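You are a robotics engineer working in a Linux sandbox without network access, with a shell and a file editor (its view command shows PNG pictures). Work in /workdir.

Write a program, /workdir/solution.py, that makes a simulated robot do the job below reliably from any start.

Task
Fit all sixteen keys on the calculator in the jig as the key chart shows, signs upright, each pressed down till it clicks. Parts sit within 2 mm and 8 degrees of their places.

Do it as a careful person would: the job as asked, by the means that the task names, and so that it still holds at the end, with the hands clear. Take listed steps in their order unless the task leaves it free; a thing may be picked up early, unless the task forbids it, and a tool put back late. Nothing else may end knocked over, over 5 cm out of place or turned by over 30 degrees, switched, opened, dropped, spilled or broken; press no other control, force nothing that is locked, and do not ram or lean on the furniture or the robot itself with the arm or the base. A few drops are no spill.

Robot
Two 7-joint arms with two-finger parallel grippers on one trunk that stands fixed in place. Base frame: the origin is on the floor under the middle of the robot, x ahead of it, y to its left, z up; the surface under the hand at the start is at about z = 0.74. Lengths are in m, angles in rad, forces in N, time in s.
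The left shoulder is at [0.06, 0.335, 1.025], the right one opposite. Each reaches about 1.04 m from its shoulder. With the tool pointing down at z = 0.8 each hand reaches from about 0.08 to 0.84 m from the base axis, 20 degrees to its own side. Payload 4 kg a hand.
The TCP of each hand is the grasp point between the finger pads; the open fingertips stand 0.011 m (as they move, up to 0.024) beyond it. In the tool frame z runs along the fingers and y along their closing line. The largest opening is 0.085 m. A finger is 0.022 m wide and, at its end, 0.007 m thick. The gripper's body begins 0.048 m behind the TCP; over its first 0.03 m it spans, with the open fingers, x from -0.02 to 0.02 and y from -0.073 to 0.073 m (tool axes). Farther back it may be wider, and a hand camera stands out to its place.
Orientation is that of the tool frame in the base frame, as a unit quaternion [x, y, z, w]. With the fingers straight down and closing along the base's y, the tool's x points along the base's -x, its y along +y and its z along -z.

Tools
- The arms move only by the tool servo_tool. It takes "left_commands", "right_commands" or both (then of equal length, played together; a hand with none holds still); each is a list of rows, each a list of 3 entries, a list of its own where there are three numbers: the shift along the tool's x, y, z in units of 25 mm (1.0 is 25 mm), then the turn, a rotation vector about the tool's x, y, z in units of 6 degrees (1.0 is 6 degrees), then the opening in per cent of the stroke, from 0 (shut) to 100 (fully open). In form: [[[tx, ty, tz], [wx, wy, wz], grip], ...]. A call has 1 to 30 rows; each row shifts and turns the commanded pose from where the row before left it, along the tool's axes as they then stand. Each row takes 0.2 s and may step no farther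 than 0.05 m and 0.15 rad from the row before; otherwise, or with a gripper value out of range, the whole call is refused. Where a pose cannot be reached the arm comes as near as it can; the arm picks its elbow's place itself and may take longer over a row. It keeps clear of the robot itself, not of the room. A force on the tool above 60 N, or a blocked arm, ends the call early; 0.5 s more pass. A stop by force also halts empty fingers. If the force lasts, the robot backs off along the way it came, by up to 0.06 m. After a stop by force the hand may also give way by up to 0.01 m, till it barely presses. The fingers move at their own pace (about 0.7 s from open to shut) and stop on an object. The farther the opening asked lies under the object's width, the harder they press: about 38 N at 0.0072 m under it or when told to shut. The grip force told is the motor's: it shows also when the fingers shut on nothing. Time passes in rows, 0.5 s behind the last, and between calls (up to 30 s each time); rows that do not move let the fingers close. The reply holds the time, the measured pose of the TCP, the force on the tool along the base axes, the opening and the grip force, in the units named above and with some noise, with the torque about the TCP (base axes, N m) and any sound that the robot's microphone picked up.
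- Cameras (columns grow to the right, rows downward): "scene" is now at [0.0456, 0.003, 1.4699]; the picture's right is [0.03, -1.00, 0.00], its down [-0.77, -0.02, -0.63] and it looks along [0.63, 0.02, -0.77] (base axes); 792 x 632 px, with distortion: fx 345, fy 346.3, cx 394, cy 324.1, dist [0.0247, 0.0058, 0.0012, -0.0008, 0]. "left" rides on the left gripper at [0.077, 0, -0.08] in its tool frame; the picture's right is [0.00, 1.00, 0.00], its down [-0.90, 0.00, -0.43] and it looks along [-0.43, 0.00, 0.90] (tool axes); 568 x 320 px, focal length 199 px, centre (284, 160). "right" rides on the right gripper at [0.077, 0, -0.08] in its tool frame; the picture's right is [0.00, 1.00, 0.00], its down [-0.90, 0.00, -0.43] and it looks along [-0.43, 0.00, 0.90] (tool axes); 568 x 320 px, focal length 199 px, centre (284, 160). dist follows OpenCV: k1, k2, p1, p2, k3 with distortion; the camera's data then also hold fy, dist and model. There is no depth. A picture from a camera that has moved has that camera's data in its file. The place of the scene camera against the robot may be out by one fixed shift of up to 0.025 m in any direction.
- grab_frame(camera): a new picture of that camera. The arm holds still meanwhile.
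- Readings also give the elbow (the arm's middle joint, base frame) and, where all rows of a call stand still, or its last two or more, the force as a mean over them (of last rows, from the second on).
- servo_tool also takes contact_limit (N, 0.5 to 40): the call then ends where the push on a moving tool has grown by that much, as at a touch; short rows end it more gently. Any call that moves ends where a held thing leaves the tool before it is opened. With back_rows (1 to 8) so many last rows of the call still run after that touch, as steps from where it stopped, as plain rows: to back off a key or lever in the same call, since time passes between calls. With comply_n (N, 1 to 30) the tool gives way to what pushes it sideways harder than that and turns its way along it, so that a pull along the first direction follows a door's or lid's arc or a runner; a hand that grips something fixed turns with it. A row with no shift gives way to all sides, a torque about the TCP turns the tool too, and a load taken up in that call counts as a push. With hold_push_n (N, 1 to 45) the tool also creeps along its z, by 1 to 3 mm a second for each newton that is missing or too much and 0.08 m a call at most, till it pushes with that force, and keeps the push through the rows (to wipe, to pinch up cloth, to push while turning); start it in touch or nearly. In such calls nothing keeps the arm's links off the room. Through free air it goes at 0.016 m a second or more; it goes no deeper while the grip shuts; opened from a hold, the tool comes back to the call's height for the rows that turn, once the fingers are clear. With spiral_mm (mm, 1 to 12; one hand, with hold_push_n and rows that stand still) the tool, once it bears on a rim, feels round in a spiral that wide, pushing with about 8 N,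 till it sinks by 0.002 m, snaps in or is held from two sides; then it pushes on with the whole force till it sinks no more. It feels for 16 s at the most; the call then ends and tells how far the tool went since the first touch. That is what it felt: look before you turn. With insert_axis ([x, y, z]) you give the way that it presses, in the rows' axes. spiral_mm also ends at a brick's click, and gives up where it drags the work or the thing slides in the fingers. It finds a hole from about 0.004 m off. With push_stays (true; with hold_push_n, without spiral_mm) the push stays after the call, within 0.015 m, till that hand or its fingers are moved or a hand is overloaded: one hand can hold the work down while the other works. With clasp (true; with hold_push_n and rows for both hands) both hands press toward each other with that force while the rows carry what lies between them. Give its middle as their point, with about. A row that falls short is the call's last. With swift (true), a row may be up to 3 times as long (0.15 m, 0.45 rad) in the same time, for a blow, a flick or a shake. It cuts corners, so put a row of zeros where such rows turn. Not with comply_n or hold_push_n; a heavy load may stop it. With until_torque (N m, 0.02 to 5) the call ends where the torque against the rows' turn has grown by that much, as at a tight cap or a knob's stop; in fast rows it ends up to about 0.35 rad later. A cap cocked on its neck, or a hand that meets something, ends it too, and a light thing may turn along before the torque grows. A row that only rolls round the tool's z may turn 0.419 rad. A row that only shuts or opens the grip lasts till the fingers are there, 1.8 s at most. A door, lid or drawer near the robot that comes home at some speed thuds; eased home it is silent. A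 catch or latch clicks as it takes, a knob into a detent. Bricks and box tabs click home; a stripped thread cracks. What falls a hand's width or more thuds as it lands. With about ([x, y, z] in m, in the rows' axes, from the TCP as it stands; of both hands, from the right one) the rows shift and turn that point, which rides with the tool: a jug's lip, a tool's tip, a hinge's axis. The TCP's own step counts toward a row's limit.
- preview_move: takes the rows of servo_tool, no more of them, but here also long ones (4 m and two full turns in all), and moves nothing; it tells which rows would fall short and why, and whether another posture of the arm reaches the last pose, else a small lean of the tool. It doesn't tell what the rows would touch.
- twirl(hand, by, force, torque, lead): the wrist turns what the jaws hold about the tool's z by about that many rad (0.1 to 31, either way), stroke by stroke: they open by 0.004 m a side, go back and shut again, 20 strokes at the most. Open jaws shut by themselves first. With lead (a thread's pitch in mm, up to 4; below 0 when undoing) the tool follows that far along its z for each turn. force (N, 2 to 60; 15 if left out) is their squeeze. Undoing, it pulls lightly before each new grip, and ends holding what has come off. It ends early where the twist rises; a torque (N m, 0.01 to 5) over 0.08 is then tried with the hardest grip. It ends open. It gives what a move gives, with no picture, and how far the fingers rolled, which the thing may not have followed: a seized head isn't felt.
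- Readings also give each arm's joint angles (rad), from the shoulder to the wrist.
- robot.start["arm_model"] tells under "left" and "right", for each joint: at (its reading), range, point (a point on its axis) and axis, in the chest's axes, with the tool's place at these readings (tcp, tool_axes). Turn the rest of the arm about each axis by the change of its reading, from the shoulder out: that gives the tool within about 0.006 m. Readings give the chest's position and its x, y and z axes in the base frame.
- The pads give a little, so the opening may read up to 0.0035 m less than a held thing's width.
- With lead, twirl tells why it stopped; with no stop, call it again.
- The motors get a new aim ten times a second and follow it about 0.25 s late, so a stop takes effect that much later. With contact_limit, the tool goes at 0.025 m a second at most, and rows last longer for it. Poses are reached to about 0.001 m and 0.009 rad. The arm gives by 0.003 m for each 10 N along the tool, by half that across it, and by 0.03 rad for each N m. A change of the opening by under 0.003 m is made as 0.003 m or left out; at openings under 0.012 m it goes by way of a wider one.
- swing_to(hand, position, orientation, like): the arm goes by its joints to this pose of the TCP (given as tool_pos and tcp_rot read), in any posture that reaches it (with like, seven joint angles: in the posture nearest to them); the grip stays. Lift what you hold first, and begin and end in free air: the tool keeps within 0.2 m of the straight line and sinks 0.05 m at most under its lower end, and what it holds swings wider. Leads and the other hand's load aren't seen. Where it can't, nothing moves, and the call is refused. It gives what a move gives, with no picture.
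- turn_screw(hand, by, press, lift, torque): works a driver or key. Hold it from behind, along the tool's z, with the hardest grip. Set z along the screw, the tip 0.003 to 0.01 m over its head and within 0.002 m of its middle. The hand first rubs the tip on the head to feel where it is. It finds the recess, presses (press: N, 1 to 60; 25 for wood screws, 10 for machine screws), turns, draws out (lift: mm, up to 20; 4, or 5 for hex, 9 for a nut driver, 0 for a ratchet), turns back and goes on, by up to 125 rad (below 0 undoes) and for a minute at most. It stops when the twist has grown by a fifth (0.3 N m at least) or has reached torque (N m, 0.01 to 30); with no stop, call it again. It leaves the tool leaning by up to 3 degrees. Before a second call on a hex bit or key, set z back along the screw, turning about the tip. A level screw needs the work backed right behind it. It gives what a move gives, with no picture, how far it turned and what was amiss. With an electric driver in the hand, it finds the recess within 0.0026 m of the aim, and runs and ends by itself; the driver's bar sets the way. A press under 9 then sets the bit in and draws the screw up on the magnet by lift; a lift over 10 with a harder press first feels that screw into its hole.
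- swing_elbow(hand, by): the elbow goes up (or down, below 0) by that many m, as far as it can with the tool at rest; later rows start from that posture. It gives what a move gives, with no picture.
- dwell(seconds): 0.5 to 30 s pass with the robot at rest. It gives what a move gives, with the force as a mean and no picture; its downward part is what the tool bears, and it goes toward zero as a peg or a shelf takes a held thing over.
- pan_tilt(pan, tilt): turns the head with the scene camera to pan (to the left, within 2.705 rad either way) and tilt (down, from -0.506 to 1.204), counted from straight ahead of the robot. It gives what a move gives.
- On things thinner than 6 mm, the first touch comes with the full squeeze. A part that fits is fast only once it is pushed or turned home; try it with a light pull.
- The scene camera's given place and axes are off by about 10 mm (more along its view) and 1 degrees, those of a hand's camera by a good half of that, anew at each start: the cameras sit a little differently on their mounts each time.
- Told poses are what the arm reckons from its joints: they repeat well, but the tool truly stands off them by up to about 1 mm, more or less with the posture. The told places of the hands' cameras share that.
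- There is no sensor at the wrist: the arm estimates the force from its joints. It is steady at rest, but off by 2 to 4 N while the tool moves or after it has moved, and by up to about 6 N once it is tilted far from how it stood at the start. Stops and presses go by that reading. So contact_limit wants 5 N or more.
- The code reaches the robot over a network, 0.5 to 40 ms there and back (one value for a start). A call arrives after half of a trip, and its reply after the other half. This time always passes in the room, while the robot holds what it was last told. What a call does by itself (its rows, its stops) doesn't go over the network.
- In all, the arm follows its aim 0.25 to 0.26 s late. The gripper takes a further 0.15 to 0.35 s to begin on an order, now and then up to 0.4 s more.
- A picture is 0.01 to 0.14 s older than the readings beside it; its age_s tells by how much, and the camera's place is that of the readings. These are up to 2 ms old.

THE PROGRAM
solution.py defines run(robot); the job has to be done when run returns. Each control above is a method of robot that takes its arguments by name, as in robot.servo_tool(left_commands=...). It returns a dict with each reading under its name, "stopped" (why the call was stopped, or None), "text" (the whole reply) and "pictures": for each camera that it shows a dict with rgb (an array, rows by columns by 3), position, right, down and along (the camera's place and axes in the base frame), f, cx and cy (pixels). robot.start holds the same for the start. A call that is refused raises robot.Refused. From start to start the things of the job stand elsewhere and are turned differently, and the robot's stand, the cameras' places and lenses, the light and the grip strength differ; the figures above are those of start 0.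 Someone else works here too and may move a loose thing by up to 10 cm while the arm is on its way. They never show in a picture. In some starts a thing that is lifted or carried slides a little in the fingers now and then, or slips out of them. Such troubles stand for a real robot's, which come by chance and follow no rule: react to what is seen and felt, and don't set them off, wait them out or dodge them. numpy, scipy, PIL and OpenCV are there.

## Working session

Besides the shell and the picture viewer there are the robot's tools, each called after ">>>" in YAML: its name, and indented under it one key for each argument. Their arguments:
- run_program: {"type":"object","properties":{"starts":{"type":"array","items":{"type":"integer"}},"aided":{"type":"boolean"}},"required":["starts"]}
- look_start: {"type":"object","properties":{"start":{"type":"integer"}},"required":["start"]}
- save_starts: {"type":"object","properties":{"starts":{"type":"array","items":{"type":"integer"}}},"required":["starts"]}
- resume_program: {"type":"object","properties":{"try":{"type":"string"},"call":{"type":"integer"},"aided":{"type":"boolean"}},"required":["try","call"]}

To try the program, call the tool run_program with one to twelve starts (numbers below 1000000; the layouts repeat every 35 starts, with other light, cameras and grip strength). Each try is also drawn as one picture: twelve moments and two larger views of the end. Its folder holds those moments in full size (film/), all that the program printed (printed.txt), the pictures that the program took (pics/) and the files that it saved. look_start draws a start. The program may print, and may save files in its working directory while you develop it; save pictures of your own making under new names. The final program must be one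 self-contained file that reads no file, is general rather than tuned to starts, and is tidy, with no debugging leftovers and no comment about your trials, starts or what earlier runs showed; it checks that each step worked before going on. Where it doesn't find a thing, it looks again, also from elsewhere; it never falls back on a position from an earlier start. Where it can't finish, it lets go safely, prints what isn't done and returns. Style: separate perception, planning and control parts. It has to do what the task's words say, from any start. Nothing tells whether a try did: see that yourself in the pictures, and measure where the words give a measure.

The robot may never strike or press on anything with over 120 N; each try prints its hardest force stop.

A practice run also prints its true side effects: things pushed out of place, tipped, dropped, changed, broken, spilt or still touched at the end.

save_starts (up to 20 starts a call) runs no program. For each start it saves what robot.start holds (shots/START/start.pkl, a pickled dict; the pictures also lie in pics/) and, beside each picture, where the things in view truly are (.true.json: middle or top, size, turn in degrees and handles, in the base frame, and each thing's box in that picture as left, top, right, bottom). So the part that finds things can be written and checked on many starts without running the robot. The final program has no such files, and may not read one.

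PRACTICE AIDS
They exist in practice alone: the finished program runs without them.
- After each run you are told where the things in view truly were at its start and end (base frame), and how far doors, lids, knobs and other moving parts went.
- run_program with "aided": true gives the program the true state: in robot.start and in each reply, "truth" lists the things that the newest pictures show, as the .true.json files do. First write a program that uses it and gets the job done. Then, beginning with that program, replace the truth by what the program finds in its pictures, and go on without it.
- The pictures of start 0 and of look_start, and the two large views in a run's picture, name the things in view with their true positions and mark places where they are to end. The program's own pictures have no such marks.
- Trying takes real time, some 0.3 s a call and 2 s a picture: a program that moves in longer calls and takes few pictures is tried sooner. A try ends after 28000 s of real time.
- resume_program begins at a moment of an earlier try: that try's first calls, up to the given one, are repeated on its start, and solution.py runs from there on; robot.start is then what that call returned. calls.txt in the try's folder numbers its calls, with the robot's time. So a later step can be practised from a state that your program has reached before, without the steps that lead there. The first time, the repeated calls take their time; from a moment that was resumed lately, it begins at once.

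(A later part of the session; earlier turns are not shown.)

```bash
cd /workdir && cat parts/70_robot.py parts/72_study.py; cat dev/replay.py; cat parts/05_dev.py
```

```text
# =============================================================================
# Control: two arms over the bench
# =============================================================================

class Crew:
    """Both arms: one works over the bench while the other waits at its side."""

    def __init__(self, robot):
        self.arms = {hand: Arm(robot, hand) for hand in HANDS}
        self.busy = self.arms["left"]
        self.scene = None

    def park(self, arm):
        side = SIDE[arm.hand]
        rest = Pose(tool_rot(1.2 * side), (0.36, 0.45 * side, 0.98))
        if self.scene is not None and self.route(arm, rest):
            self.travel(arm, rest)
        else:
            arm.go(arm.aim.raised(max(0.0, 0.93 - arm.aim.pos[2])), rest)
        if arm.tangled:
            arm.untangle()

    def withdraw(self):
        """Open the busy hand and park it, or else lift it clear."""
        self.busy.opening = STROKE
        try:
            self.park(self.busy)
        except Setback:
            self.busy.step(0.05 * UP, contact_limit=10)

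    def use(self, hand):
        """The arm of this side, with the other out of its way."""
        if self.busy.hand != hand or self.busy.tangled:
            log('park', self.busy.hand, self.busy.read('joint angles'))  #DEV
            self.park(self.busy)
            self.busy = self.arms[hand]
        return self.busy

    def handiest(self, point):
        """The side that is to look at a point: the busy one, unless the point is far from it."""
        distances = {hand: np.linalg.norm((point - SHOULDERS[hand])[:2]) for hand in HANDS}
        return self.busy.hand if distances[self.busy.hand] < 0.68 else min(distances, key=distances.get)

    def route(self, arm, goal, load=None):
        """A clear path that the arm can follow, or None."""
        gap = arm.gap if load else max(arm.gap, arm.opening)
        refusals = 0
        for path in routes(self.scene, arm.hand, arm.aim, arm.roll, goal):
            if refusals < 4 and passable(self.scene, arm.aim, path, gap, load):
                if arm.can_follow(path):
                    return path
                refusals += 1
        return None

    def travel(self, arm, goal, load=None):
        """Bring the tool to a pose; load is the pose of a held key in the tool frame."""
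        path = self.route(arm, goal, load)
        if path is None:
            log('no route', arm.hand, pp(arm.aim), pp(goal), arm.read('joint angles'), posture(arm.hand, goal))  #DEV
            raise Setback(f"the {arm.hand} arm finds no way to {goal.pos.round(2)}")
        arm.sweep(path)

    def look_from(self, arm, poses):
        """Pictures from those of these poses that the hand can get to."""
        views = []
        for pose in poses:
            if pose is not None and room(self.scene, [pose], STROKE) > 0.01:
                arm.opening = STROKE
                path = self.route(arm, pose)
                if path is not None:
                    arm.sweep(path)
                    views.append(arm.look())
        return views

    def look_at(self, spot, views):
        """One close picture of a spot from a side that these do not show, as a list; empty if none can be had."""
        for hand in sorted(HANDS, key=lambda hand: hand != self.handiest(spot)):
            for pose in viewpoints(self.scene, hand, self.arms[hand].roll, spot, views)[:4]:
                pictures = self.look_from(self.use(hand), [pose])
                if pictures:
                    return pictures
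        return []


# =============================================================================
# Control: getting to know the bench
# =============================================================================

LOOKOUTS = [(0.56, 0.03, 0.96), (0.60, -0.06, 0.93), (0.48, 0.10, 0.93), (0.66, 0.10, 0.93), (0.46, -0.10, 0.93),
            (0.56, 0.22, 0.96), (0.52, -0.20, 0.96)]
# Views of the sockets: the wrist's roll, the camera's distance and how far the sockets lie to its side.
CALIBRATION_VIEWS = [(0.5, 0.22, 0.15), (0.5, 0.22, -0.15), (0.5, 0.16, 0.03), (1.5, 0.16, -0.03), (2.5, 0.165, 0.03),
                     (3.5, 0.165, 0.0), (4.7, 0.16, 0.0)]
SURVEY_SPOTS = [(0.09, 0.11), (0.27, 0.11), (0.27, -0.02), (0.09, -0.02), (0.09, -0.16), (0.27, -0.16)]
SURE_SIGN, SURE_TURN = 12.0, 3.0  # leads of a reading over the next best


def find_jig(crew):
    """Look down on the bench from above till the calculator shows; its rough frame."""
    arm = crew.use("left")
    for place in LOOKOUTS:
        arm.go(Pose(tool_rot(0.1), place))
        sighting = find_calculator(arm.look(), BENCH_HEIGHT_GUESS)
        if sighting:
            return sighting.frame
    raise Setback("the calculator is not in sight")


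def touch_deck(crew, arm):
    """Feel for the calculator's bare deck with shut fingers; the height of the bench as this arm reckons it."""
    target = crew.scene.frame((-0.015 * SIDE[arm.hand], -0.02, DECK_HEIGHT + 0.025))
    arm.opening = 0.0
    crew.travel(arm, pointing(arm.hand, target, 0.5))
    for _ in range(3):
        if not arm.step(-0.05 * UP, 4 * MM, contact_limit=6):
            touched = arm.pose(FINGERTIPS)[:, 2].min()
            arm.step(-3 * MM * UP)
            pressed = arm.pose(FINGERTIPS)[:, 2].min()
            log('touch', arm.hand, touched * 1000, pressed * 1000, arm.read('force'))  #DEV
            if touched - pressed < MM:
                arm.step(0.04 * UP)
                return touched - DECK_HEIGHT
    raise Setback("the calculator's deck was not felt")


def calibrate_arm(crew, arm):
    """Find how the arm's camera sits and where this arm has the calculator; its frame and the pictures."""
    bench, side = touch_deck(crew, arm), SIDE[arm.hand]
    middle = crew.scene.frame((0, 0, DECK_HEIGHT))
    views = []
    for further in (0.0, 0.45, 0.9):
        yaws = [bearing(arm.hand, middle) + side * (roll + further) for roll, _, _ in CALIBRATION_VIEWS]
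        views += crew.look_from(arm, [viewpoint(arm.hand, middle + turn(UP, yaw)[:, 1] * aside, yaw, distance)
                                      for yaw, (_, distance, aside) in zip(yaws, CALIBRATION_VIEWS)])
        frame = calibrate(arm.camera, views, bench)
        if frame is not None:
            log('calibrated', arm.hand, pp(frame), np.degrees(frame.yaw), arm.camera.residual[0], arm.camera.residual[1][:6] * 1000, arm.camera.residual[2], len(views))  #DEV
            return frame, views
    raise Setback(f"the {arm.hand} camera does not show the sockets well")


def read_chart(crew):
    """Look at the chart behind the jig from several places, and learn its place and its signs."""
    scene, sightings = crew.scene, []
    guess = scene.frame @ chart_pose(0.05, 0.27, 0.11, 0.0, CHART_SLOPE)
    lean = guess.rot[:, 0] * np.radians(44)
    for hand, aside, distance in [("left", -0.05, 0.3), ("left", 0.04, 0.3), ("left", 0.0, 0.28), ("left", -0.1, 0.36),
                                  ("right", 0.1, 0.36), ("right", 0.0, 0.36), ("right", 0.05, 0.3)]:
        arm = crew.use(hand)
        pose = viewpoint(hand, guess((aside, 0, 0)), guess.yaw + np.pi / 2, distance, lean, drop=-0.2)
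        for view in crew.look_from(arm, [pose]):
            cells = find_chart_cells(view, guess)
            log('chart', cells is not None)  #DEV
            if cells is not None:
                sightings.append((view, cells))
                guess = guess @ Pose(pos=view.on_plane(cells, guess).mean(axis=0))
        if len(sightings) == 3:
            break
    if len(sightings) < 2:
        raise Setback("the key chart is not readable")
    scene.charts = [locate_chart(sightings, guess)]
    log('chart', pp(scene.frame.inverse() @ scene.charts[0].pose), scene.charts[0].extent[0, 0] / CHART_CARD[0, 0])  #DEV
    keep('chart', (scene.charts[0].pose.rot, scene.charts[0].pose.pos, scene.charts[0].extent, Signs(sightings).pictures))  #DEV
    scene.signs = Signs(sightings)


def prepare(crew):
    """Park both arms, find the calculator and set both cameras by it; the pictures that were taken."""
    for arm in crew.arms.values():
        crew.park(arm)
    TAG[0] = 'lookout'  #DEV
    crew.scene = Scene(find_jig(crew))
    TAG[0] = 'cal'  #DEV
    right = crew.use("right")
    frame, views = calibrate_arm(crew, right)
    crew.scene = Scene(frame)
    left = crew.use("left")
    own, more = calibrate_arm(crew, left)
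    left.shift = frame.pos - own.pos
    left.aim = left.aim.shifted(left.shift)
    crew.scene = Scene(Pose.flat(*frame.pos, frame.yaw + wrap(own.yaw - frame.yaw) / 2))
    keep('frame', (crew.scene.frame.rot, crew.scene.frame.pos, left.shift))  #DEV
    return views + [view.shifted(left.shift) for view in more]


def gather(crew, views, spots):
    """List the keys at these spots, and look again from nearby where the pictures leave a doubt."""
    scene = crew.scene
    doubtful = recognise(scene, views, spots)
    for spot in doubtful[:3 + scene.missing]:
        if scene.may_hide_key(spot):
            close = []
            for _ in range(3):
                close += crew.look_at(spot, close)
            recognise(scene, close, [spot], LIKELY_KEY)


def survey(crew, views, number):
    """Look over the bench with both hands, each time from a little elsewhere, and list the loose keys anew."""
    scene, views = crew.scene, list(views)
    TAG[0] = 'survey'  #DEV
    elsewhere = turn(UP, 2.4 * number)[:, 0] * 0.03 * (number > 0)
    for hand in sorted(HANDS, key=lambda hand: hand != crew.busy.hand):
        side = SIDE[hand]
        targets = [scene.frame((-side * across, ahead, 0)) + elsewhere for across, ahead in SURVEY_SPOTS]
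        yaws = [side * max(side * bearing(hand, target) + 0.35, 0.0) for target in targets]
        views += crew.look_from(crew.use(hand), [viewpoint(hand, *pair, 0.26) for pair in zip(targets, yaws)])
    scene.loose = []
    gather(crew, views, scene.survey(views))
    log('survey', len(views), 'views', len(scene.loose), 'keys', [pp(tray.pose) for tray in scene.trays], clock())  #DEV


def comb(crew, hint):
    """Search the jig and the trays, on which the map shows no keys, beginning nearest to a hint."""
    scene = crew.scene
    TAG[0] = 'comb'  #DEV
    for area in sorted([Solid(scene.frame, JIG_PLATE)] + scene.trays, key=lambda area: area.distance(hint)):
        middle, views = area.pose(area.extent.mean(axis=0)), []
        arm = crew.use(crew.handiest(middle))
        for roll in (0.6, 1.9, 3.1, 4.4, 5.7):
            views += crew.look_from(arm, [viewpoint(arm.hand, middle, bearing(arm.hand, middle) + roll, 0.2)])
        spots = plane_grid(np.ptp(area.extent, axis=0)[:2] + 0.014, 0.028).reshape(-1, 3) @ area.pose.rot.T + middle
        spots[:, 2] = scene.support(spots) + 0.01
        gather(crew, views, sorted(spots, key=lambda spot: np.linalg.norm(spot - hint)))
        log('comb', len(views), 'views', len(scene.loose), 'keys', scene.missing, 'missing', clock())  #DEV
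        if scene.missing <= 0:
            return


def take_reading(scene, key, views):
    """Read an upright key's sign and turn its frame to match; whether the reading is sure."""
    reading = scene.signs.read(views, key.pose, scene.solids(key.middle, 0.08, key))
    log('  read', NAMES[CELLS.index(reading.cell)], 'rev', reading.reversed, 'lead', reading.lead, 'turn', reading.turn_lead, 'like', reading.likeness.max())  #DEV
    if reading.lead < SURE_SIGN or reading.likeness.max() < FAINT_SIGN or reading.cell in scene.fitted:
        return False
    key.cell = reading.cell
    if not scene.signs.needs_turn(key.cell):
        return True
    if reading.reversed:
        key.pose = key.pose @ HALF_TURN
    return reading.turn_lead > SURE_TURN


def study(crew, key):
    """Look at a key from nearby till its pose is sure, and its sign too if it stands upright."""
    scene, close, earlier = crew.scene, [], key.views[:3]
    TAG[0] = 'study'  #DEV
    key.cell = None
    while len(close) < 6:
        more = crew.look_at(key.middle, close)
        if not more:
            break
        close += more
        fit = fit_key(scene, close + earlier, key.middle, ALL_TURNS, key)
        newest = judge_key(scene, close[-1:], fit.pose, scene.solids(key.middle, 0.08, key))
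        log('  study', close[-1].number, pp(fit.pose), 'ev', fit.evidence, 'sh', fit.share, 'newest', newest.share)  #DEV
        if earlier and newest.share < DOUBTFUL_KEY:
            earlier = []
            continue
        if fit.share < DOUBTFUL_KEY and len(close) >= 3:
            break
        if fit.share > (DOUBTFUL_KEY if len(close) >= 4 else SURE_KEY) and len(close + earlier) >= 2:
            key.pose, key.views = fit.pose, close + earlier
            if key.pose.tilt < np.radians(15) and take_reading(scene, key, key.views):
                return
            if not key.upright and len(close) >= 4:
                return
    if key.cell is None and (key.upright or len(close) < 2 or fit.share < DOUBTFUL_KEY):
        raise Setback(f"no readable key at {key.middle.round(2)}")
exec(open('/workdir/dev/lib.py').read())
import re
spots_log=[]
def log(*a):
    if a[0]=='  spot': spots_log.append(a)
for d in sys.argv[1:]:
    VV=pickle.load(open(d+'/views.pkl','rb')); L=[l.split() for l in open(d+'/log.txt')]
    events=[(float(w[0]),w[1],int(w[2]),int(w[4])) for w in L if len(w)>4 and w[1] in('survey','comb')]
    T=np.array([t['centre'] for t in truth(int(d.split('start')[1])).values()])
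    scene=None; last=0; out=[]; ncomb=0
    for t,kind,nv,nk in events[:7]:
        idx=[n for n,v in enumerate(VV) if last<v['t']<=t+0.05 and v['tag'] in (('cal','survey') if kind=='survey' else ('comb',))][:nv]; last=t+0.05
        s,signs,V=restore(d,idx)
        if scene is None: scene=s
        names=[w[2] for w in L if len(w)>2 and w[1]=='FITTED' and float(w[0])<t]
        scene.fitted={CELLS[NAMES.index(n)]:scene.frame@seat(CELLS[NAMES.index(n)]) for n in names[:15]}
        if len(names)==16: scene.fitted={c:scene.frame@seat(c) for c in CELLS if c!=(0,2)}
        spots_log.clear()
        if kind=='survey':
            scene.loose=[]; before=0; doubt=recognise(scene,V,scene.survey(V))
        else:
            if scene.missing<=0: out.append('(comb not needed)'); continue
            before=len(scene.loose)
            hit=V[0].on_level(V[0].centre,0.75)
            area=min([Solid(scene.frame,JIG_PLATE)]+scene.trays,key=lambda a:np.linalg.norm(a.pose(a.extent.mean(axis=0))-hit))
            middle=area.pose(area.extent.mean(axis=0))
            spots=plane_grid(np.ptp(area.extent,axis=0)[:2]+0.014,0.028).reshape(-1,3)@area.pose.rot.T+middle
            spots[:,2]=scene.support(spots)+0.01
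            doubt=recognise(scene,V,list(spots))
        odd=['%s %.2f'%(pp(k.pose),rate_key(k.views,k.pose,scene.solids(k.middle,.08,k)).share) for k in scene.loose[before:] if np.linalg.norm(T-k.pose((0,0,-0.01)),axis=1).min()>0.005 or kind=='comb']
        rej=max([a[7] for a in spots_log if a[1]>18 and a[7]<=PLAIN_KEY] or [0])
        out.append('%s@%.0f was %d now %d doubt %d rej %.2f %s'%(kind,t,nk,len(scene.loose),len(doubt),rej,' '.join(odd)))
    print(d[5:],' | '.join(out),flush=True)
import pickle, time  #DEV
np.set_printoptions(precision=2, suppress=True, linewidth=200)  #DEV
VIEWS, TAG, NOW, LOG, BEGUN = [], [''], [0.0], [], time.time()  #DEV
class TimeUp(Exception): pass  #DEV
def log(*a):  #DEV
    if not LOG: LOG.append(open('log.txt', 'w'))  #DEV
    print('%6.1f' % NOW[0], *[round(float(x), 2) if isinstance(x, (float, np.floating)) else x for x in a], file=LOG[0], flush=True)  #DEV
def record(view, arm):  #DEV
    view.number = len(VIEWS)  #DEV
    VIEWS.append(dict(tag=TAG[0], hand=arm.hand, rot=view.tool.rot, pos=view.tool.pos, gap=view.gap, f=view.focal, t=arm.reading['t'], mount=(arm.camera.mount.rot, arm.camera.mount.pos), shift=arm.shift.copy()))  #DEV
    pickle.dump(VIEWS, open('views.pkl', 'wb'))  #DEV
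try:  #DEV
    import ctypes  #DEV
        for fn in ('scipy_openblas_set_num_threads64_', 'scipy_openblas_set_num_threads'):  #DEV
            if hasattr(ctypes.CDLL(lib), fn): getattr(ctypes.CDLL(lib), fn)(1)  #DEV
    cv2.setNumThreads(1)  #DEV
except Exception: pass  #DEV
def clock():  #DEV
def keep(name, thing):  #DEV
    with open('kept.pkl', 'ab') as out: pickle.dump((name, NOW[0], len(VIEWS), thing), out)  #DEV
def pp(pose):  #DEV
    return '(%.1f %.1f %.1f y%.0f t%.0f)' % (*(pose.pos * 1000), np.degrees(pose.yaw), np.degrees(pose.tilt))  #DEV
NAMES = 'seven eight nine divide four five six times one two three minus clear zero equals plus'.split()  #DEV
```

```bash
cd /workdir && ls runs/021_start112/pics | tail -70 | tr '\n' ' '; cat runs/021_start112/pics/$(ls runs/021_start112/pics | grep json | tail -1); cat dev/lib.py; grep -n grab_frame runs/021_start112/calls.txt | tail -60 | awk '{printf "%s@%s ", $1,$2}'
```

```text
879_left.json 879_left.png 882_left.json 882_left.png 885_left.json 885_left.png 891_right.json 891_right.png 894_right.json 894_right.png 897_right.json 897_right.png 901_right.json 901_right.png 904_right.json 904_right.png 907_right.json 907_right.png 910_right.json 910_right.png 913_right.json 913_right.png 916_right.json 916_right.png 919_right.json 919_right.png 925_left.json 925_left.png 928_left.json 928_left.png 931_left.json 931_left.png 934_left.json 934_left.png 937_left.json 937_left.png 940_left.json 940_left.png 946_right.json 946_right.png 949_right.json 949_right.png 953_right.json 953_right.png 956_right.json 956_right.png 959_right.json 959_right.png 962_right.json 962_right.png 965_right.json 965_right.png 968_right.json 968_right.png 971_right.json 971_right.png 974_right.json 974_right.png 980_left.json 980_left.png 983_left.json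 983_left.png 986_left.json 986_left.png 989_left.json 989_left.png 992_left.json 992_left.png 995_left.json 995_left.png {"position": [0.373, 0.2688, 0.9735], "right": [-0.2612, 0.9653, 0.0018], "down": [0.8715, 0.2351, 0.4302], "along": [0.4149, 0.114, -0.9028], "f": 199.1, "cx": 284.0, "cy": 160.0, "age_s": 0.102}import sys,glob,pickle,json,os
sys.path.insert(0,'/workdir')
src=''.join(open(f).read() for f in sorted(glob.glob('/workdir/parts/*.py')))
exec(compile(src,'parts','exec'))
from PIL import Image
def load_run(d,only=None):
    V=pickle.load(open(d+'/views.pkl','rb'))
    pics=[p for p in sorted(glob.glob(d+'/pics/*.png'),key=lambda p:int(os.path.basename(p).split('_')[0])) if not os.path.basename(p).startswith('000') and 'scene' not in p]
    cams={h:Camera(h) for h in HANDS}
    out=[]
    for n,(v,p) in enumerate(zip(V,pics)):
        if only is not None and n not in only: continue
        j=json.load(open(p[:-4]+'.json'))
        pic=dict(rgb=np.array(Image.open(p).convert('RGB')),f=v['f'],cx=284,cy=160)
        w=View(cams[v['hand']],pic,Pose(v['rot'],v['pos']),v['gap']); w.tag=v['tag']; w.number=n; w.file=p; w.rec=v
        cams[v['hand']].mount=Pose(*v['mount'])
        out.append(w)
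    return cams,out
def calibrated(d,tags=('cal','survey','lookout')):
    cams,V=load_run(d); F={}
    for h in HANDS:
        cams[h].mount=CAMERA_MOUNT
        F[h]=calibrate(cams[h],[v for v in V if v.tag in tags and v.camera.hand==h],0.74)
    for v in V:
        if v.camera.hand=='right': v.tool=v.tool.shifted(F['left'].pos-F['right'].pos); v.cache={}
    return F['left'],V
def wire(im,v,pose,ext,sc,col=(0,255,255),off=(0,0)):
    P=corners(ext); p=(v.project(pose(P))+0.5-off)*sc-0.5
    for i in range(8):
        for b in (1,2,4):
            if not i&b: cv2.line(im,tuple(np.round(p[i]*8).astype(int)),tuple(np.round(p[i|b]*8).astype(int)),col,1,cv2.LINE_AA,3)
def bgr(x): return np.ascontiguousarray(np.clip(x,0,255).astype(np.uint8)[...,::-1])
def tile(ims,cols):
    h=max(i.shape[0] for i in ims); w=max(i.shape[1] for i in ims)
    ims=[cv2.copyMakeBorder(i,0,h-i.shape[0],0,w-i.shape[1],0) for i in ims]
    while len(ims)%cols: ims.append(ims[0]*0)
    return np.vstack([np.hstack(ims[r:r+cols]) for r in range(0,len(ims),cols)])
def truth(s):
    T={}
    for f in glob.glob(f'/workdir/shots/{s%35}/pics/*.true.json'):
        for t in json.load(open(f))['things']: T[t['name'].split()[0]]=t
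    return T
def kept(d):
    out=[]
    with open(d+'/kept.pkl','rb') as f:
        while True:
            try: out.append(pickle.load(f))
            except EOFError: break
    return out
def restore(d,only=None):
    """scene (frame, chart), signs, views of a run of the job"""
    cams,V=load_run(d,only); K=kept(d)
    rot,pos,shift=[k[3] for k in K if k[0]=='frame'][0]
    scene=Scene(Pose(rot,pos))
    for v in V:
        if v.camera.hand=='left' and not v.rec['shift'].any(): v.tool=v.tool.shifted(shift); v.cache={}
    signs=None
    for k in K:
        if k[0]=='chart':
            scene.charts=[Solid(Pose(k[3][0],k[3][1]),k[3][2])]
            signs=Signs.__new__(Signs); signs.pictures=k[3][3]; scene.signs=signs
    return scene,signs,V
def show_map(scene,name):
    im=cv2.applyColorMap(np.clip(scene.clutter/0.3*255,0,255).astype(np.uint8),cv2.COLORMAP_JET)
    im[scene.clutter==0]=(40,60,20)
    im[scene.footprint(scene.fixtures,0)]=(200,200,200)
    im[scene.footprint([s for k in scene.loose for s in key_solids(k.pose)],0)]=(255,255,255)
    cv2.imwrite(name,cv2.resize(np.ascontiguousarray(im[::-1,::-1]),None,fx=1.6,fy=1.6,interpolation=cv2.INTER_NEAREST))

def crop(v,point,half=40,sc=4,label=''):
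    p=np.round(v.project(np.asarray(point))).astype(int)
    im=cv2.copyMakeBorder(bgr(v.rgb),300,300,300,300,0)
    p=np.clip(p,-250,[800,570])
    c=cv2.resize(im[300+p[1]-half:300+p[1]+half,300+p[0]-half:300+p[0]+half],None,fx=sc,fy=sc,interpolation=cv2.INTER_CUBIC)
    cv2.putText(c,'%d %s %s'%(v.number,v.tag,label),(3,14),0,0.45,(0,255,255),1)
    return c,p-half

def scene42(shift=(0,0,0)):
    rot,pos,cl,tr,ch,ks=pickle.load(open('/workdir/v/scene42.pkl','rb'))
    shift=np.round(np.array(shift)/MAP_STEP)*MAP_STEP
    s=Scene(Pose(rot,pos+shift)); s.clutter=np.roll(cl,np.round(shift[:2]/MAP_STEP).astype(int),(0,1))
    s.trays=[Solid(Pose(r,p+shift),e,True) for r,p,e in tr]; s.charts=[Solid(Pose(r,p+shift),e) for r,p,e in ch]
    s.loose=[Key(Pose(r,p+shift),(1,1)) for r,p in ks]
    return s
915:915@982.3 918:918@984.0 924:924@989.7 927:927@991.2 930:930@992.6 933:933@994.3 936:936@995.8 939:939@997.4 945:945@1008.9 948:948@1012.1 951:951@1014.9 954:954@1018.6 957:957@1022.9 960:960@1024.5 963:963@1025.8 966:966@1027.5 969:969@1029.1 972:972@1030.8 978:978@1036.2 981:981@1037.8 984:984@1039.2 987:987@1040.9 990:990@1042.4 993:993@1044.0 999:999@1055.8 1002:1002@1059.5 1005:1005@1064.8 1008:1008@1069.0 1011:1011@1074.0 1014:1014@1076.3 1017:1017@1078.7 1020:1020@1081.0 1023:1023@1082.6 1026:1026@1084.9 1032:1032@1091.3 1035:1035@1093.0 1038:1038@1095.3 1041:1041@1097.6 1044:1044@1099.9 1047:1047@1101.4 1053:1053@1115.7 1056:1056@1119.6 1059:1059@1123.2 1062:1062@1126.3 1065:1065@1130.9 1068:1068@1132.6 1071:1071@1133.9 1074:1074@1135.6 1077:1077@1137.2 1080:1080@1138.7 1086:1086@1144.9 1089:1089@1147.2 1092:1092@1148.5 1095:1095@1150.2 1098:1098@1151.8 1101:1101@1153.3 1107:1107@1165.5 1110:1110@1168.6 1113:1113@1171.4 1116:1116@1175.0 
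```

```bash
cd /workdir && python3 - <<'E'
import cv2,numpy as np,glob
ims=[]
for n in (1000,1003,1006,1009,1054,1057):
    f=glob.glob(f'runs/021_start112/pics/{n}_*.png')[0]; ims.append(cv2.imread(f))
cv2.imwrite('v/a.png',np.vstack([np.hstack(ims[i:i+2]) for i in (0,2,4)]))
E
```

```text
Traceback (most recent call last):
  File "<stdin>", line 4, in <module>
IndexError: list index out of range
```

View /workdir/v/a.png

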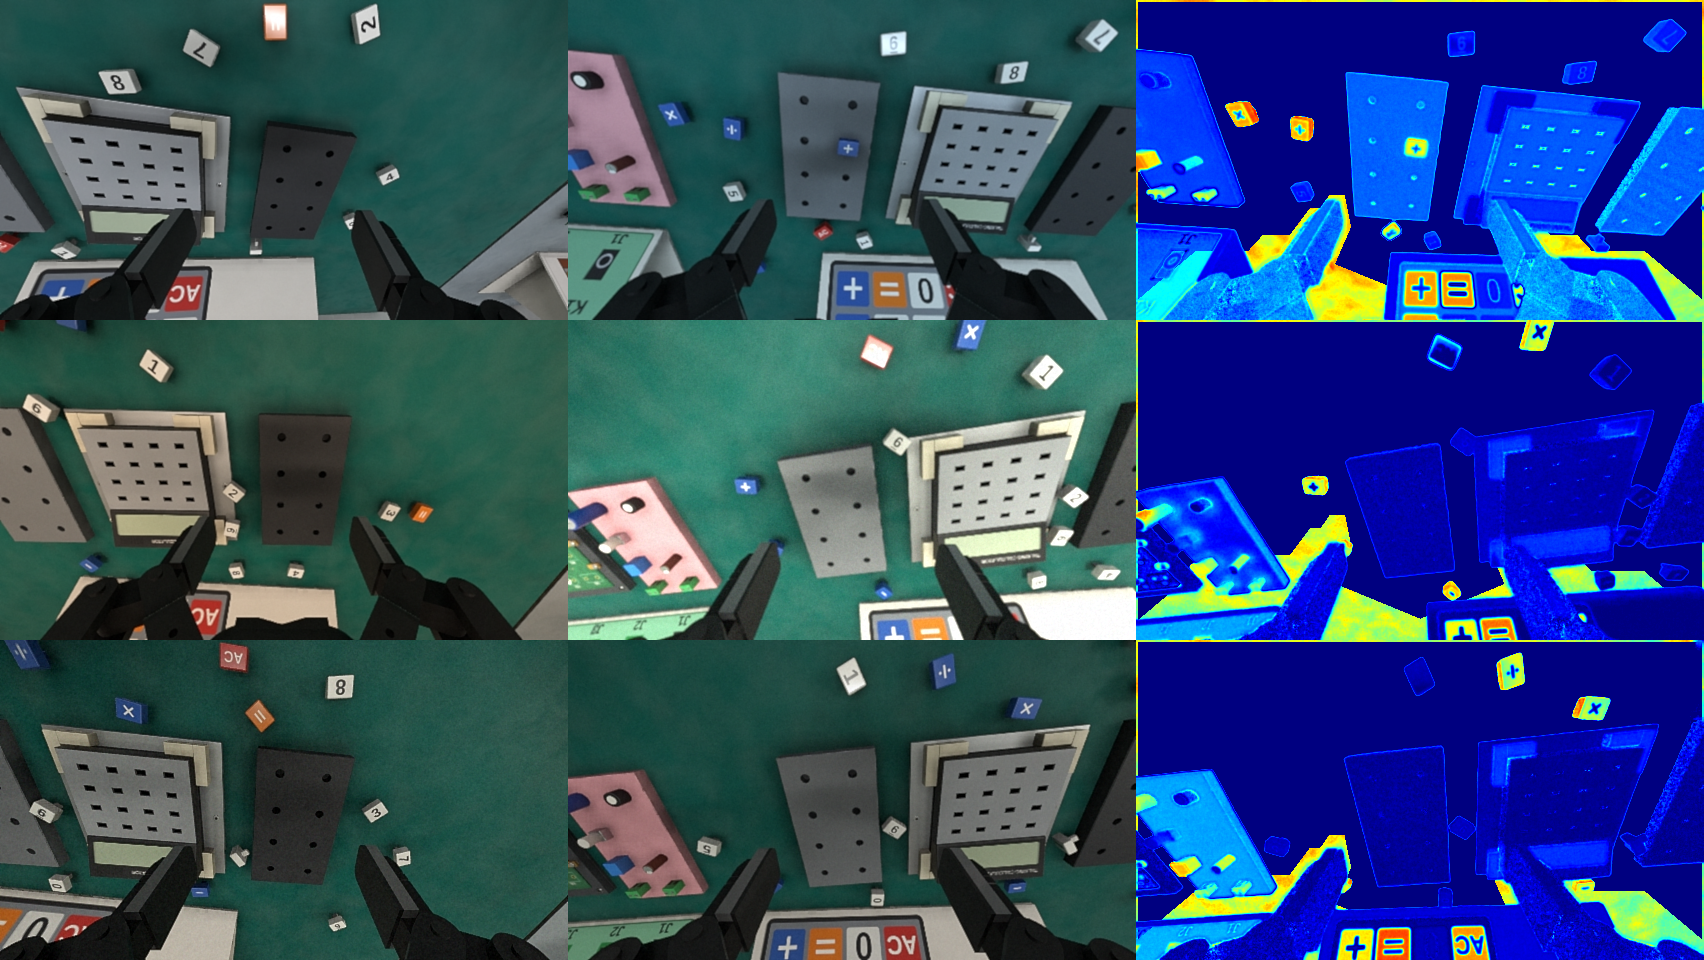

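```bash
cd /workdir && ls runs/021_start112/pics | grep png | sort -n | tail -30 | tr '\n' ' '; python3 - <<'E'
import cv2,numpy as np,glob,os,json
F=sorted(glob.glob('runs/021_start112/pics/*.png'),key=lambda p:int(os.path.basename(p).split('_')[0]))
sel=[]
P=np.array([0.86,-0.347,0.748])
for f in F:
    j=json.load(open(f[:-4]+'.json'))
    if 'scene' in f: continue
    d=P-np.array(j['position'])
    z=d@np.array(j['along'])
    u=d@np.array(j['right'])/z*j['f']+284; v=d@np.array(j['down'])/z*j['f']+160
    if z>0 and abs(u-284)<40 and abs(v-170)<50 and z<0.25: sel.append(f); print(f,round(z,3))
ims=[cv2.imread(f) for f in sel[-6:]]
cv2.imwrite('v/b112.png',np.vstack([np.hstack(ims[i:i+2]) for i in (0,2,4)]))
E
```

```text
1075_right.png 1078_right.png 1081_right.png 1084_right.png 1090_left.png 1093_left.png 1096_left.png 1099_left.png 1102_left.png 1105_left.png 1111_right.png 1114_right.png 1117_right.png 1120_right.png 1124_right.png 1127_right.png 1130_right.png 1133_right.png 1136_right.png 1139_right.png 1145_left.png 1148_left.png 1151_left.png 1154_left.png 1157_left.png 1160_left.png 1166_right.png 1169_right.png 1172_right.png 1175_right.png runs/021_start112/pics/608_right.png 0.178
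runs/021_start112/pics/611_right.png 0.215
runs/021_start112/pics/614_right.png 0.176
runs/021_start112/pics/617_right.png 0.217
runs/021_start112/pics/781_right.png 0.177
runs/021_start112/pics/784_right.png 0.216
runs/021_start112/pics/787_right.png 0.218
runs/021_start112/pics/790_right.png 0.178
runs/021_start112/pics/836_right.png 0.176
runs/021_start112/pics/839_right.png 0.216
runs/021_start112/pics/842_right.png 0.177
runs/021_start112/pics/846_right.png 0.177
runs/021_start112/pics/891_right.png 0.155
runs/021_start112/pics/894_right.png 0.217
runs/021_start112/pics/897_right.png 0.179
runs/021_start112/pics/901_right.png 0.218
runs/021_start112/pics/946_right.png 0.179
runs/021_start112/pics/949_right.png 0.218
runs/021_start112/pics/953_right.png 0.218
runs/021_start112/pics/956_right.png 0.177
runs/021_start112/pics/1001_right.png 0.177
runs/021_start112/pics/1004_right.png 0.218
runs/021_start112/pics/1007_right.png 0.217
runs/021_start112/pics/1011_right.png 0.217
runs/021_start112/pics/1056_right.png 0.175
runs/021_start112/pics/1059_right.png 0.216
runs/021_start112/pics/1062_right.png 0.217
runs/021_start112/pics/1065_right.png 0.177
runs/021_start112/pics/1111_right.png 0.175
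runs/021_start112/pics/1114_right.png 0.217
runs/021_start112/pics/1117_right.png 0.177
runs/021_start112/pics/1120_right.png 0.177
runs/021_start112/pics/1166_right.png 0.175
runs/021_start112/pics/1169_right.png 0.215
runs/021_start112/pics/1172_right.png 0.176
runs/021_start112/pics/1175_right.png 0.216
```

View /workdir/v/b112.png

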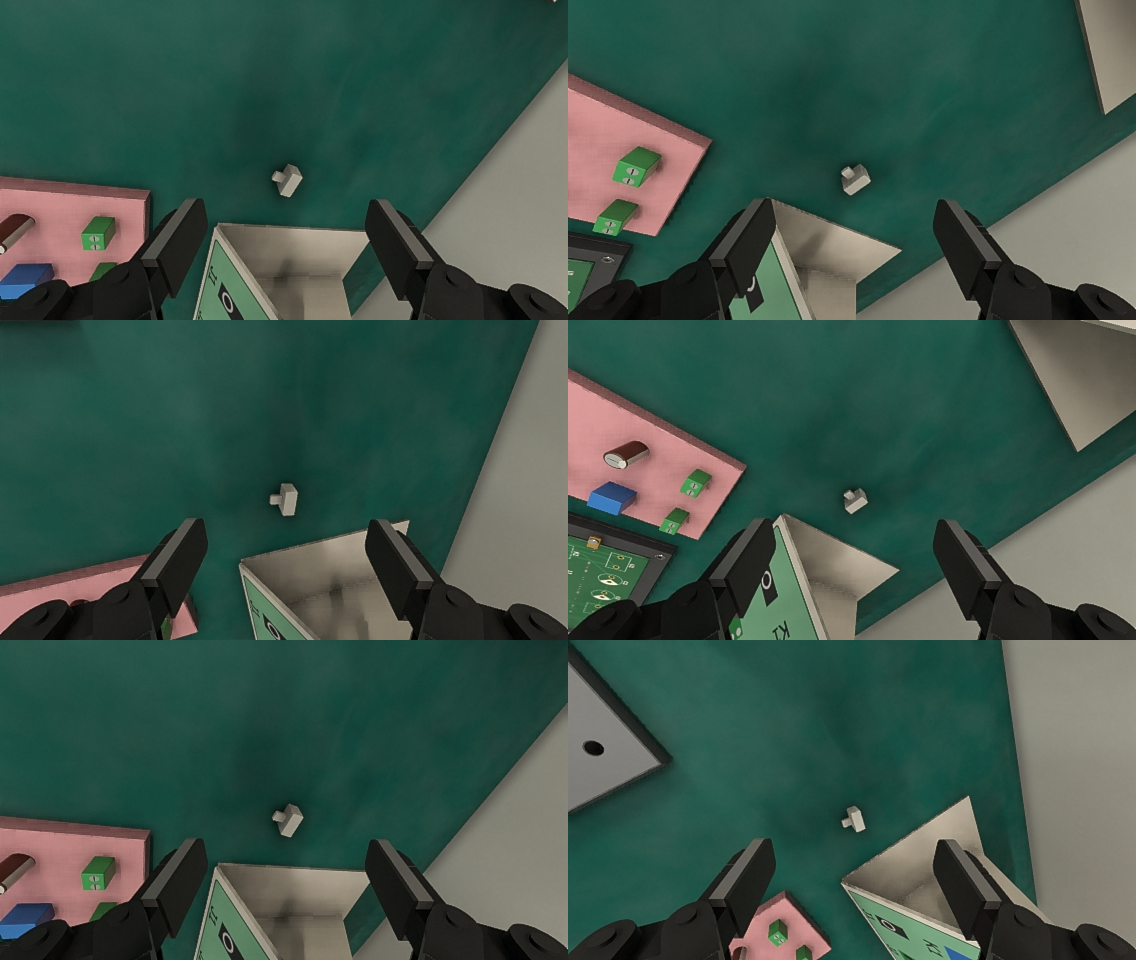

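```bash
cd /workdir && cat parts/74_carry.py parts/60_arm.py
```

```text
# =============================================================================
# Control: carrying, fitting and pressing a key
# =============================================================================

HOVER = 0.035
ENTERED = 2.2 * MM  # a stem this deep in its socket is past the rim
HOME = 1.6 * MM  # a key that is felt this near to the height of its seat is home
PRESSES = [(6, 0), (6, 1.5), (9, 2), (13, 2.5)]  # in mm: how far beyond the seat to aim, and how widely to rock
PROBES = [np.zeros(3)] + [turn(UP, angle)[:, 1] * radius * MM for radius in (1.6, 3.0)
                          for angle in np.radians([0, 180, 90, 270, 45, 225, 135, 315])]


class Carry:
    """One key from its place to its goal. held is its pose in the tool frame while it is gripped."""

    def __init__(self, crew, key, plan):
        self.crew, self.scene, self.key, self.plan = crew, crew.scene, key, plan
        self.arm = crew.use(plan.hand)
        self.held = None

    @property
    def gripping(self):
        return self.plan.pinch.holds(self.arm.gap)

    def tool_for(self, pose):
        return pose @ self.held.inverse()

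    def aim_anew(self):
        """From above the key, check that it is still there and as it was read, and take its place afresh."""
        key, solids = self.key, self.scene.solids(self.key.middle, 0.08, self.key)
        TAG[0] = 'pregrasp'  #DEV
        view = self.arm.look()
        pose = align_key([view], key.pose, solids, STANDING if key.pose.tilt < 1e-3 else [MM] * 3 + [0.02] * 3)
        fit = judge_key(self.scene, [view], pose, solids)
        log('  pregrasp', view.number, (pose.pos - key.pose.pos) * 1000, np.degrees(pose.angle_to(key.pose)), 'share', fit.evidence / max(fit.most, 1), fit.most)  #DEV
        if fit.evidence < 0.2 * fit.most:
            raise Setback(f"the key at {key.middle.round(2)} has been moved")
        key.pose, cell = pose, key.cell
        if self.plan.seats:
            take_reading(self.scene, key, [view] + key.views)
            if key.cell != cell or key.pose is not pose:
                raise Setback("a key reads otherwise than before")

    def pick(self):
        arm, key, plan = self.arm, self.key, self.plan
        arm.opening = plan.opening
        self.crew.travel(arm, (key.pose @ plan.hold).raised(HOVER))
        self.aim_anew()
        grasp = key.pose @ plan.hold
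        arm.go(grasp.raised(0.022))
        arm.trim(grasp.raised(0.022), FINGERTIPS.mean(axis=0), min(plan.slack / 3, 1.2 * MM))
        if not arm.step(-0.022 * UP, 5 * MM, contact_limit=8):
            raise Setback(f"the fingers met something at {key.middle.round(2)}")
        arm.trim(grasp, FINGERTIPS.mean(axis=0), 0.8 * MM)
        arm.grip(0.0)
        log('  gripped', arm.gap * 1000, arm.read('finger_force'), (arm.pose.pos - grasp.pos) * 1000)  #DEV
        self.held = squared(arm.pose.inverse() @ key.pose, plan.pinch.line, plan.pinch.middle)
        self.scene.loose.remove(key)
        if not self.gripping:
            raise Setback(f"the grip at {key.middle.round(2)} missed")
        arm.go(arm.aim.raised(6 * MM), arm.aim.raised(HOVER), step=0.01)
        self.check_grip()
        TAG[0] = 'held'  #DEV
        view = arm.look()
        before = self.held  #DEV
        keep('held', (self.held.rot, self.held.pos))  #DEV
        self.held = measure_hold(view, self.held)
        log('  held', view.number, (self.held(STEM_TIP) - before(STEM_TIP)) * 1000, (self.held.pos - before.pos) * 1000, np.degrees(self.held.angle_to(before)), 'share', rate_key([view], view.tool @ self.held, []).share, *(['sign', *self.scene.signs.locate(view, view.tool @ self.held.shifted(0), key.cell)] if plan.seats else []))  #DEV

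    def check_grip(self):
        if not self.gripping:
            raise Setback("a key slipped out of the fingers")

    def bring(self, pose):
        """Carry the key to a pose in free air."""
        self.crew.travel(self.arm, self.tool_for(pose), self.held)
        self.check_grip()

    def let_go(self, rise):
        self.arm.grip(self.plan.opening)
        self.held = None
        self.arm.step(rise * UP, 0.01)

    def put_down(self, goal):
        arm = self.arm
        self.bring(goal.raised(0.03))
        arm.go(self.tool_for(goal.raised(3 * MM)), step=0.01)
        arm.trim(self.tool_for(goal.raised(3 * MM)), self.held.pos, 0.6 * MM)
        self.check_grip()
        arm.step(-3.8 * MM * UP, 2 * MM)
        self.key.pose, self.key.views = arm.pose @ self.held, []
        log('  put', pp(self.key.pose), arm.read('force'))  #DEV
        self.scene.loose.append(self.key)
        self.let_go(HOVER)

    def insert(self):
        """Set the stem into its socket, as far as the fingers allow; the calculator's frame as seen from there."""
        arm, cell = self.arm, self.key.cell
        self.bring((self.scene.frame @ seat(cell)).raised(STEM_LENGTH + 0.02))
        arm.go(self.tool_for((self.scene.frame @ seat(cell)).raised(STEM_LENGTH + 5 * MM)), step=0.01)
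        self.check_grip()
        TAG[0] = 'hover'  #DEV
        view = arm.look()
        frame = sight_calculator(view, self.scene)
        slide, match = self.scene.signs.locate(view, view.tool @ self.held, cell)
        log('  hover', view.number, (frame(socket(cell)) - self.scene.frame(socket(cell))) * 1000, np.degrees(frame.yaw - self.scene.frame.yaw), 'slide', slide * 1000, match, arm.gap * 1000)  #DEV
        if match > 0.6 and np.linalg.norm(slide) > 1.3 * MM:
            raise Setback("a key has slid in the fingers")
        arm.heard.clear()
        for probe in PROBES:
            above = self.tool_for((frame @ Pose(pos=probe) @ seat(cell)).raised(STEM_LENGTH + 2 * MM))
            arm.follow(glide(arm.aim, above))
            arm.trim(above, self.held(STEM_TIP))
            if self.sinks(frame(socket(cell))):
                return frame
            arm.step(UP * (above.pos[2] - arm.aim.pos[2]))
            self.check_grip()
        raise Setback("a key does not enter its socket")

    def sinks(self, mouth):
        """Push the key down; whether its stem goes into the socket rather than standing on the rim."""
        def depth():
            return mouth[2] - self.arm.pose(self.held(STEM_TIP))[2]
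        self.arm.step((-depth() + 4.5 * MM) * -UP, 1.7 * MM)
        first = depth()
        log('  push', first * 1000, (self.arm.pose(self.held(STEM_TIP)) - mouth)[:2] * 1000, self.arm.read('force'))  #DEV
        if first > ENTERED:
            return True
        self.arm.step(-3 * MM * UP, 1.5 * MM)
        log('  push more', depth() * 1000, self.arm.read('force'))  #DEV
        return depth() > ENTERED or depth() > first + 1.3 * MM

    def fit(self):
        arm, cell = self.arm, self.key.cell
        home = self.insert() @ seat(cell)
        arm.step(UP * min(0.0, home.pos[2] - arm.pose(FINGERTIPS)[:, 2].min()))
        log('  deeper', (home.pos[2] - STEM_LENGTH - arm.pose(self.held(STEM_TIP))[2]) * 1000, arm.read('force'))  #DEV
        self.let_go(SEATING_DEPTH + 7 * MM)
        proud = press(arm, home)
        if abs(proud) < HOME:
            self.scene.fitted[cell] = self.scene.frame @ seat(cell)
        elif 0 < proud < STEM_LENGTH - ENTERED:
            press_home(self.crew, cell)
        else:
            raise Setback("a key has not stayed in its socket")

    def set_aside(self):
        """Set the held key on the open bench, with the side up that the hand can give it most easily."""
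        self.arm.step(0.02 * UP)
        self.plan.hold = self.held.inverse()
        spots = free_spots(self.scene, self.key)
        for top in sorted(tops_about(self.plan.pinch.line), key=lambda top: top @ self.plan.hold.rot[:, 2]):
            goal = resting_place(self.scene, self.key, self.plan, top, spots)
            if goal is not None:
                self.put_down(goal)
                return
        raise Setback("there is no room to set a key down")

    def give_up(self):
        """After a setback: set down a key that is still held, at worst right below the hand, and come clear."""
        arm = self.arm
        if self.held is not None and self.gripping:
            try:
                self.set_aside()
                return
            except Setback:
                if self.gripping:
                    arm.step(UP * (self.scene.bench - arm.aim.pos[2]), 4 * MM, contact_limit=6)
        arm.grip(max(self.plan.opening, arm.gap + 4 * MM))
        arm.step(HOVER * UP)


def press(arm, home):
    """Press a key that stands in its socket with the shut fingers; how far above its pose home it is then felt.

    A key that leans in its socket wedges, so the fingers rock it where it does not click.
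    """
    arm.grip(0.0)
    tips = arm.pose(FINGERTIPS)
    weights = np.exp((tips[:, 2].min() - tips[:, 2]) / MM)
    point = weights @ FINGERTIPS / weights.sum()

    def aside():
        return (home.pos - arm.pose(point)) * (1, 1, 0)
    if np.linalg.norm(aside()) > MM:
        arm.step(aside())
    for beyond, radius in np.array(PRESSES) * MM:
        arm.step(UP * (home.pos[2] - beyond - arm.aim(FINGERTIPS)[:, 2].min()) + aside() * (radius > 0), 3 * MM)
        if radius:
            circle = [arm.aim.shifted(turn(UP, angle)[:, 0] * radius) for angle in np.arange(11) * np.pi / 5]
            arm.follow(circle + [arm.aim])
        proud = arm.pose(FINGERTIPS)[:, 2].min() - home.pos[2]
        log('  press', proud * 1000, aside()[:2] * 1000, arm.read('force'), arm.heard)  #DEV
        if (proud < HOME and arm.heard) or not -HOME < proud < STEM_LENGTH - MM:
            break
    arm.step(UP * (beyond + 0.025))
    return proud


def press_home(crew, cell):
    """Press home the key that stands in this socket, with the nearer hand or else the other."""
    home = crew.scene.frame @ seat(cell)
    for hand in sorted(HANDS, key=lambda hand: np.linalg.norm(home.pos - SHOULDERS[hand])):
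        arm = crew.use(hand)
        arm.opening = 0.0
        arm.heard.clear()
        crew.travel(arm, pointing(hand, home.pos + 0.02 * UP, 1.0))
        if abs(press(arm, home)) < HOME:
            crew.scene.fitted[cell] = home
            return
    raise Setback("a key does not go home")


# =============================================================================
# Control: one arm
# =============================================================================

class Setback(Exception):
    """A step did not go as planned."""


class Arm:
    """An arm with its gripper and camera.

    aim is the commanded pose, from which the next rows count. shift brings
    this arm's readings into the frame that both arms share.
    """

    def __init__(self, robot, hand):
        self.robot, self.hand = robot, hand
        self.camera = Camera(hand)
        self.reading = robot.start
        self.shift = np.zeros(3)
        self.aim = self.pose
        self.opening = STROKE
        self.heard = []
        self.camera_offsets = []

    def read(self, name):
        return self.reading[f"{self.hand}_{name}"]

    @property
    def pose(self):
        return Pose(Rotation.from_quat(self.read("tcp_rot")).as_matrix(), self.read("tool_pos") + self.shift)

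    @property
    def gap(self):
        return self.read("finger_gap")

    @property
    def roll(self):
        return np.pi - SIDE[self.hand] * self.read("joint angles")[6]

    @property
    def tangled(self):
        """Whether the elbow has strayed far from its place above the line from shoulder to wrist."""
        joints = self.read("joint angles")
        return joints[1] < 0 or joints[3] < 0 or joints[5] < 0 or abs(joints[2]) > 1.1

    def rows(self, path):
        rows = []
        for last, pose in zip([self.aim] + path, path):
            step = last.inverse() @ pose
            spin = Rotation.from_matrix(step.rot).as_rotvec(degrees=True)
            rows.append([(step.pos / 0.025).tolist(), (spin / 6).tolist(), 100 * self.opening / STROKE])
        return {f"{self.hand}_commands": rows}

    def call(self, tool, **arguments):
        try:
            self.reading = tool(**arguments)
        except self.robot.Refused as refusal:
            raise Setback(f"a move was refused: {refusal}") from refusal
        NOW[0] = self.reading['t']  #DEV
        if time.time() - BEGUN > 2700: raise TimeUp  #DEV
        if self.reading.get("heard"):
            self.heard.append(str(self.reading["heard"]))
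            log('heard', self.reading['heard'])  #DEV

    def can_follow(self, path):
        """Whether the robot finds every part of a path in reach."""
        stride = -(-len(path) // 30)
        try:
            reply = self.robot.preview_move(**self.rows(path[::-stride][::-1]))
        except self.robot.Refused:
            log('preview refused')  #DEV
            return True
        if 'fall short' in reply['text']: log('preview', reply['text'])  #DEV
        return "fall short" not in reply["text"]

    def follow(self, path, **options):
        """Run along these poses; whether the arm got through without a stop."""
        for first in range(0, len(path), 30):
            part = path[first:first + 30]
            self.call(self.robot.servo_tool, **self.rows(part), **options)
            self.aim = part[-1]
            if self.reading["stopped"]:
                log("stopped", self.hand, self.reading["stopped"], self.read('force'), self.gap * 1000)  #DEV
                self.aim = self.pose
                return False
        return True

    def sweep(self, path, **options):
        """Follow a path through free air and settle at its end; keep aim true to where the tool comes."""
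        if not self.follow(path + path[-1:], **options):
            raise Setback(f"the {self.hand} arm was stopped: {self.reading['stopped']}")
        miss = self.aim.inverse() @ self.pose
        spin = Rotation.from_matrix(miss.rot).as_rotvec()
        far = np.linalg.norm(miss.pos) > 8 * MM or np.linalg.norm(spin) > 0.08
        if np.linalg.norm(miss.pos) > 3 * MM or np.linalg.norm(spin) > 0.03: log('miss', miss.pos * 1000, np.degrees(spin), self.read('joint angles'))  #DEV
        self.aim = self.pose if far else self.aim @ Pose.nudge(0.25 * np.append(miss.pos, spin))
        if far:
            raise Setback(f"the {self.hand} arm fell short")

    def go(self, *poses, step=0.045, **options):
        self.sweep(thread(self.hand, [self.aim, *poses], self.roll, step), **options)

    def step(self, shift, stride=0.045, **options):
        """Shift the commanded pose; whether the arm got through without a stop."""
        return self.follow(glide(self.aim, self.aim.shifted(shift), step=stride), **options)

    def trim(self, goal, point, tolerance=0.4 * MM):
        """Take out what friction in the joints leaves between a point on the tool and its goal."""
        for _ in range(4):
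            miss = goal(point) - self.pose(point)
            log('   trim', miss * 1000)  #DEV
            if abs(miss).max() < tolerance or not self.step(np.clip(miss, -3 * MM, 3 * MM)):
                return

    def grip(self, opening):
        self.opening = min(opening, STROKE)
        self.follow([self.aim] * 2)

    def untangle(self):
        """Bring the elbow back up while the tool stays where it is, in free air."""
        self.call(self.robot.swing_to, hand=self.hand, position=(self.aim.pos - self.shift).tolist(),
                  orientation=Rotation.from_matrix(self.aim.rot).as_quat().tolist(),
                  like=posture(self.hand, self.aim).joints)
        log('untangled', self.read('joint angles'))  #DEV

    def look(self):
        """A new picture. The camera's told place is finer than the tool's, but stands off it by a fixed shift."""
        picture = self.robot.grab_frame(camera=self.hand)["pictures"][self.hand]
        axes = np.array([picture["right"], picture["down"], picture["along"]]).T
        tool = Pose(Rotation.from_matrix(axes).as_matrix(), picture["position"] + self.shift) @ CAMERA_MOUNT.inverse()
        self.camera_offsets.append(tool.pos - self.pose.pos)
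        view = View(self.camera, picture, tool.shifted(-np.median(self.camera_offsets, axis=0)), self.gap)
        record(view, self)  #DEV
        return view
```

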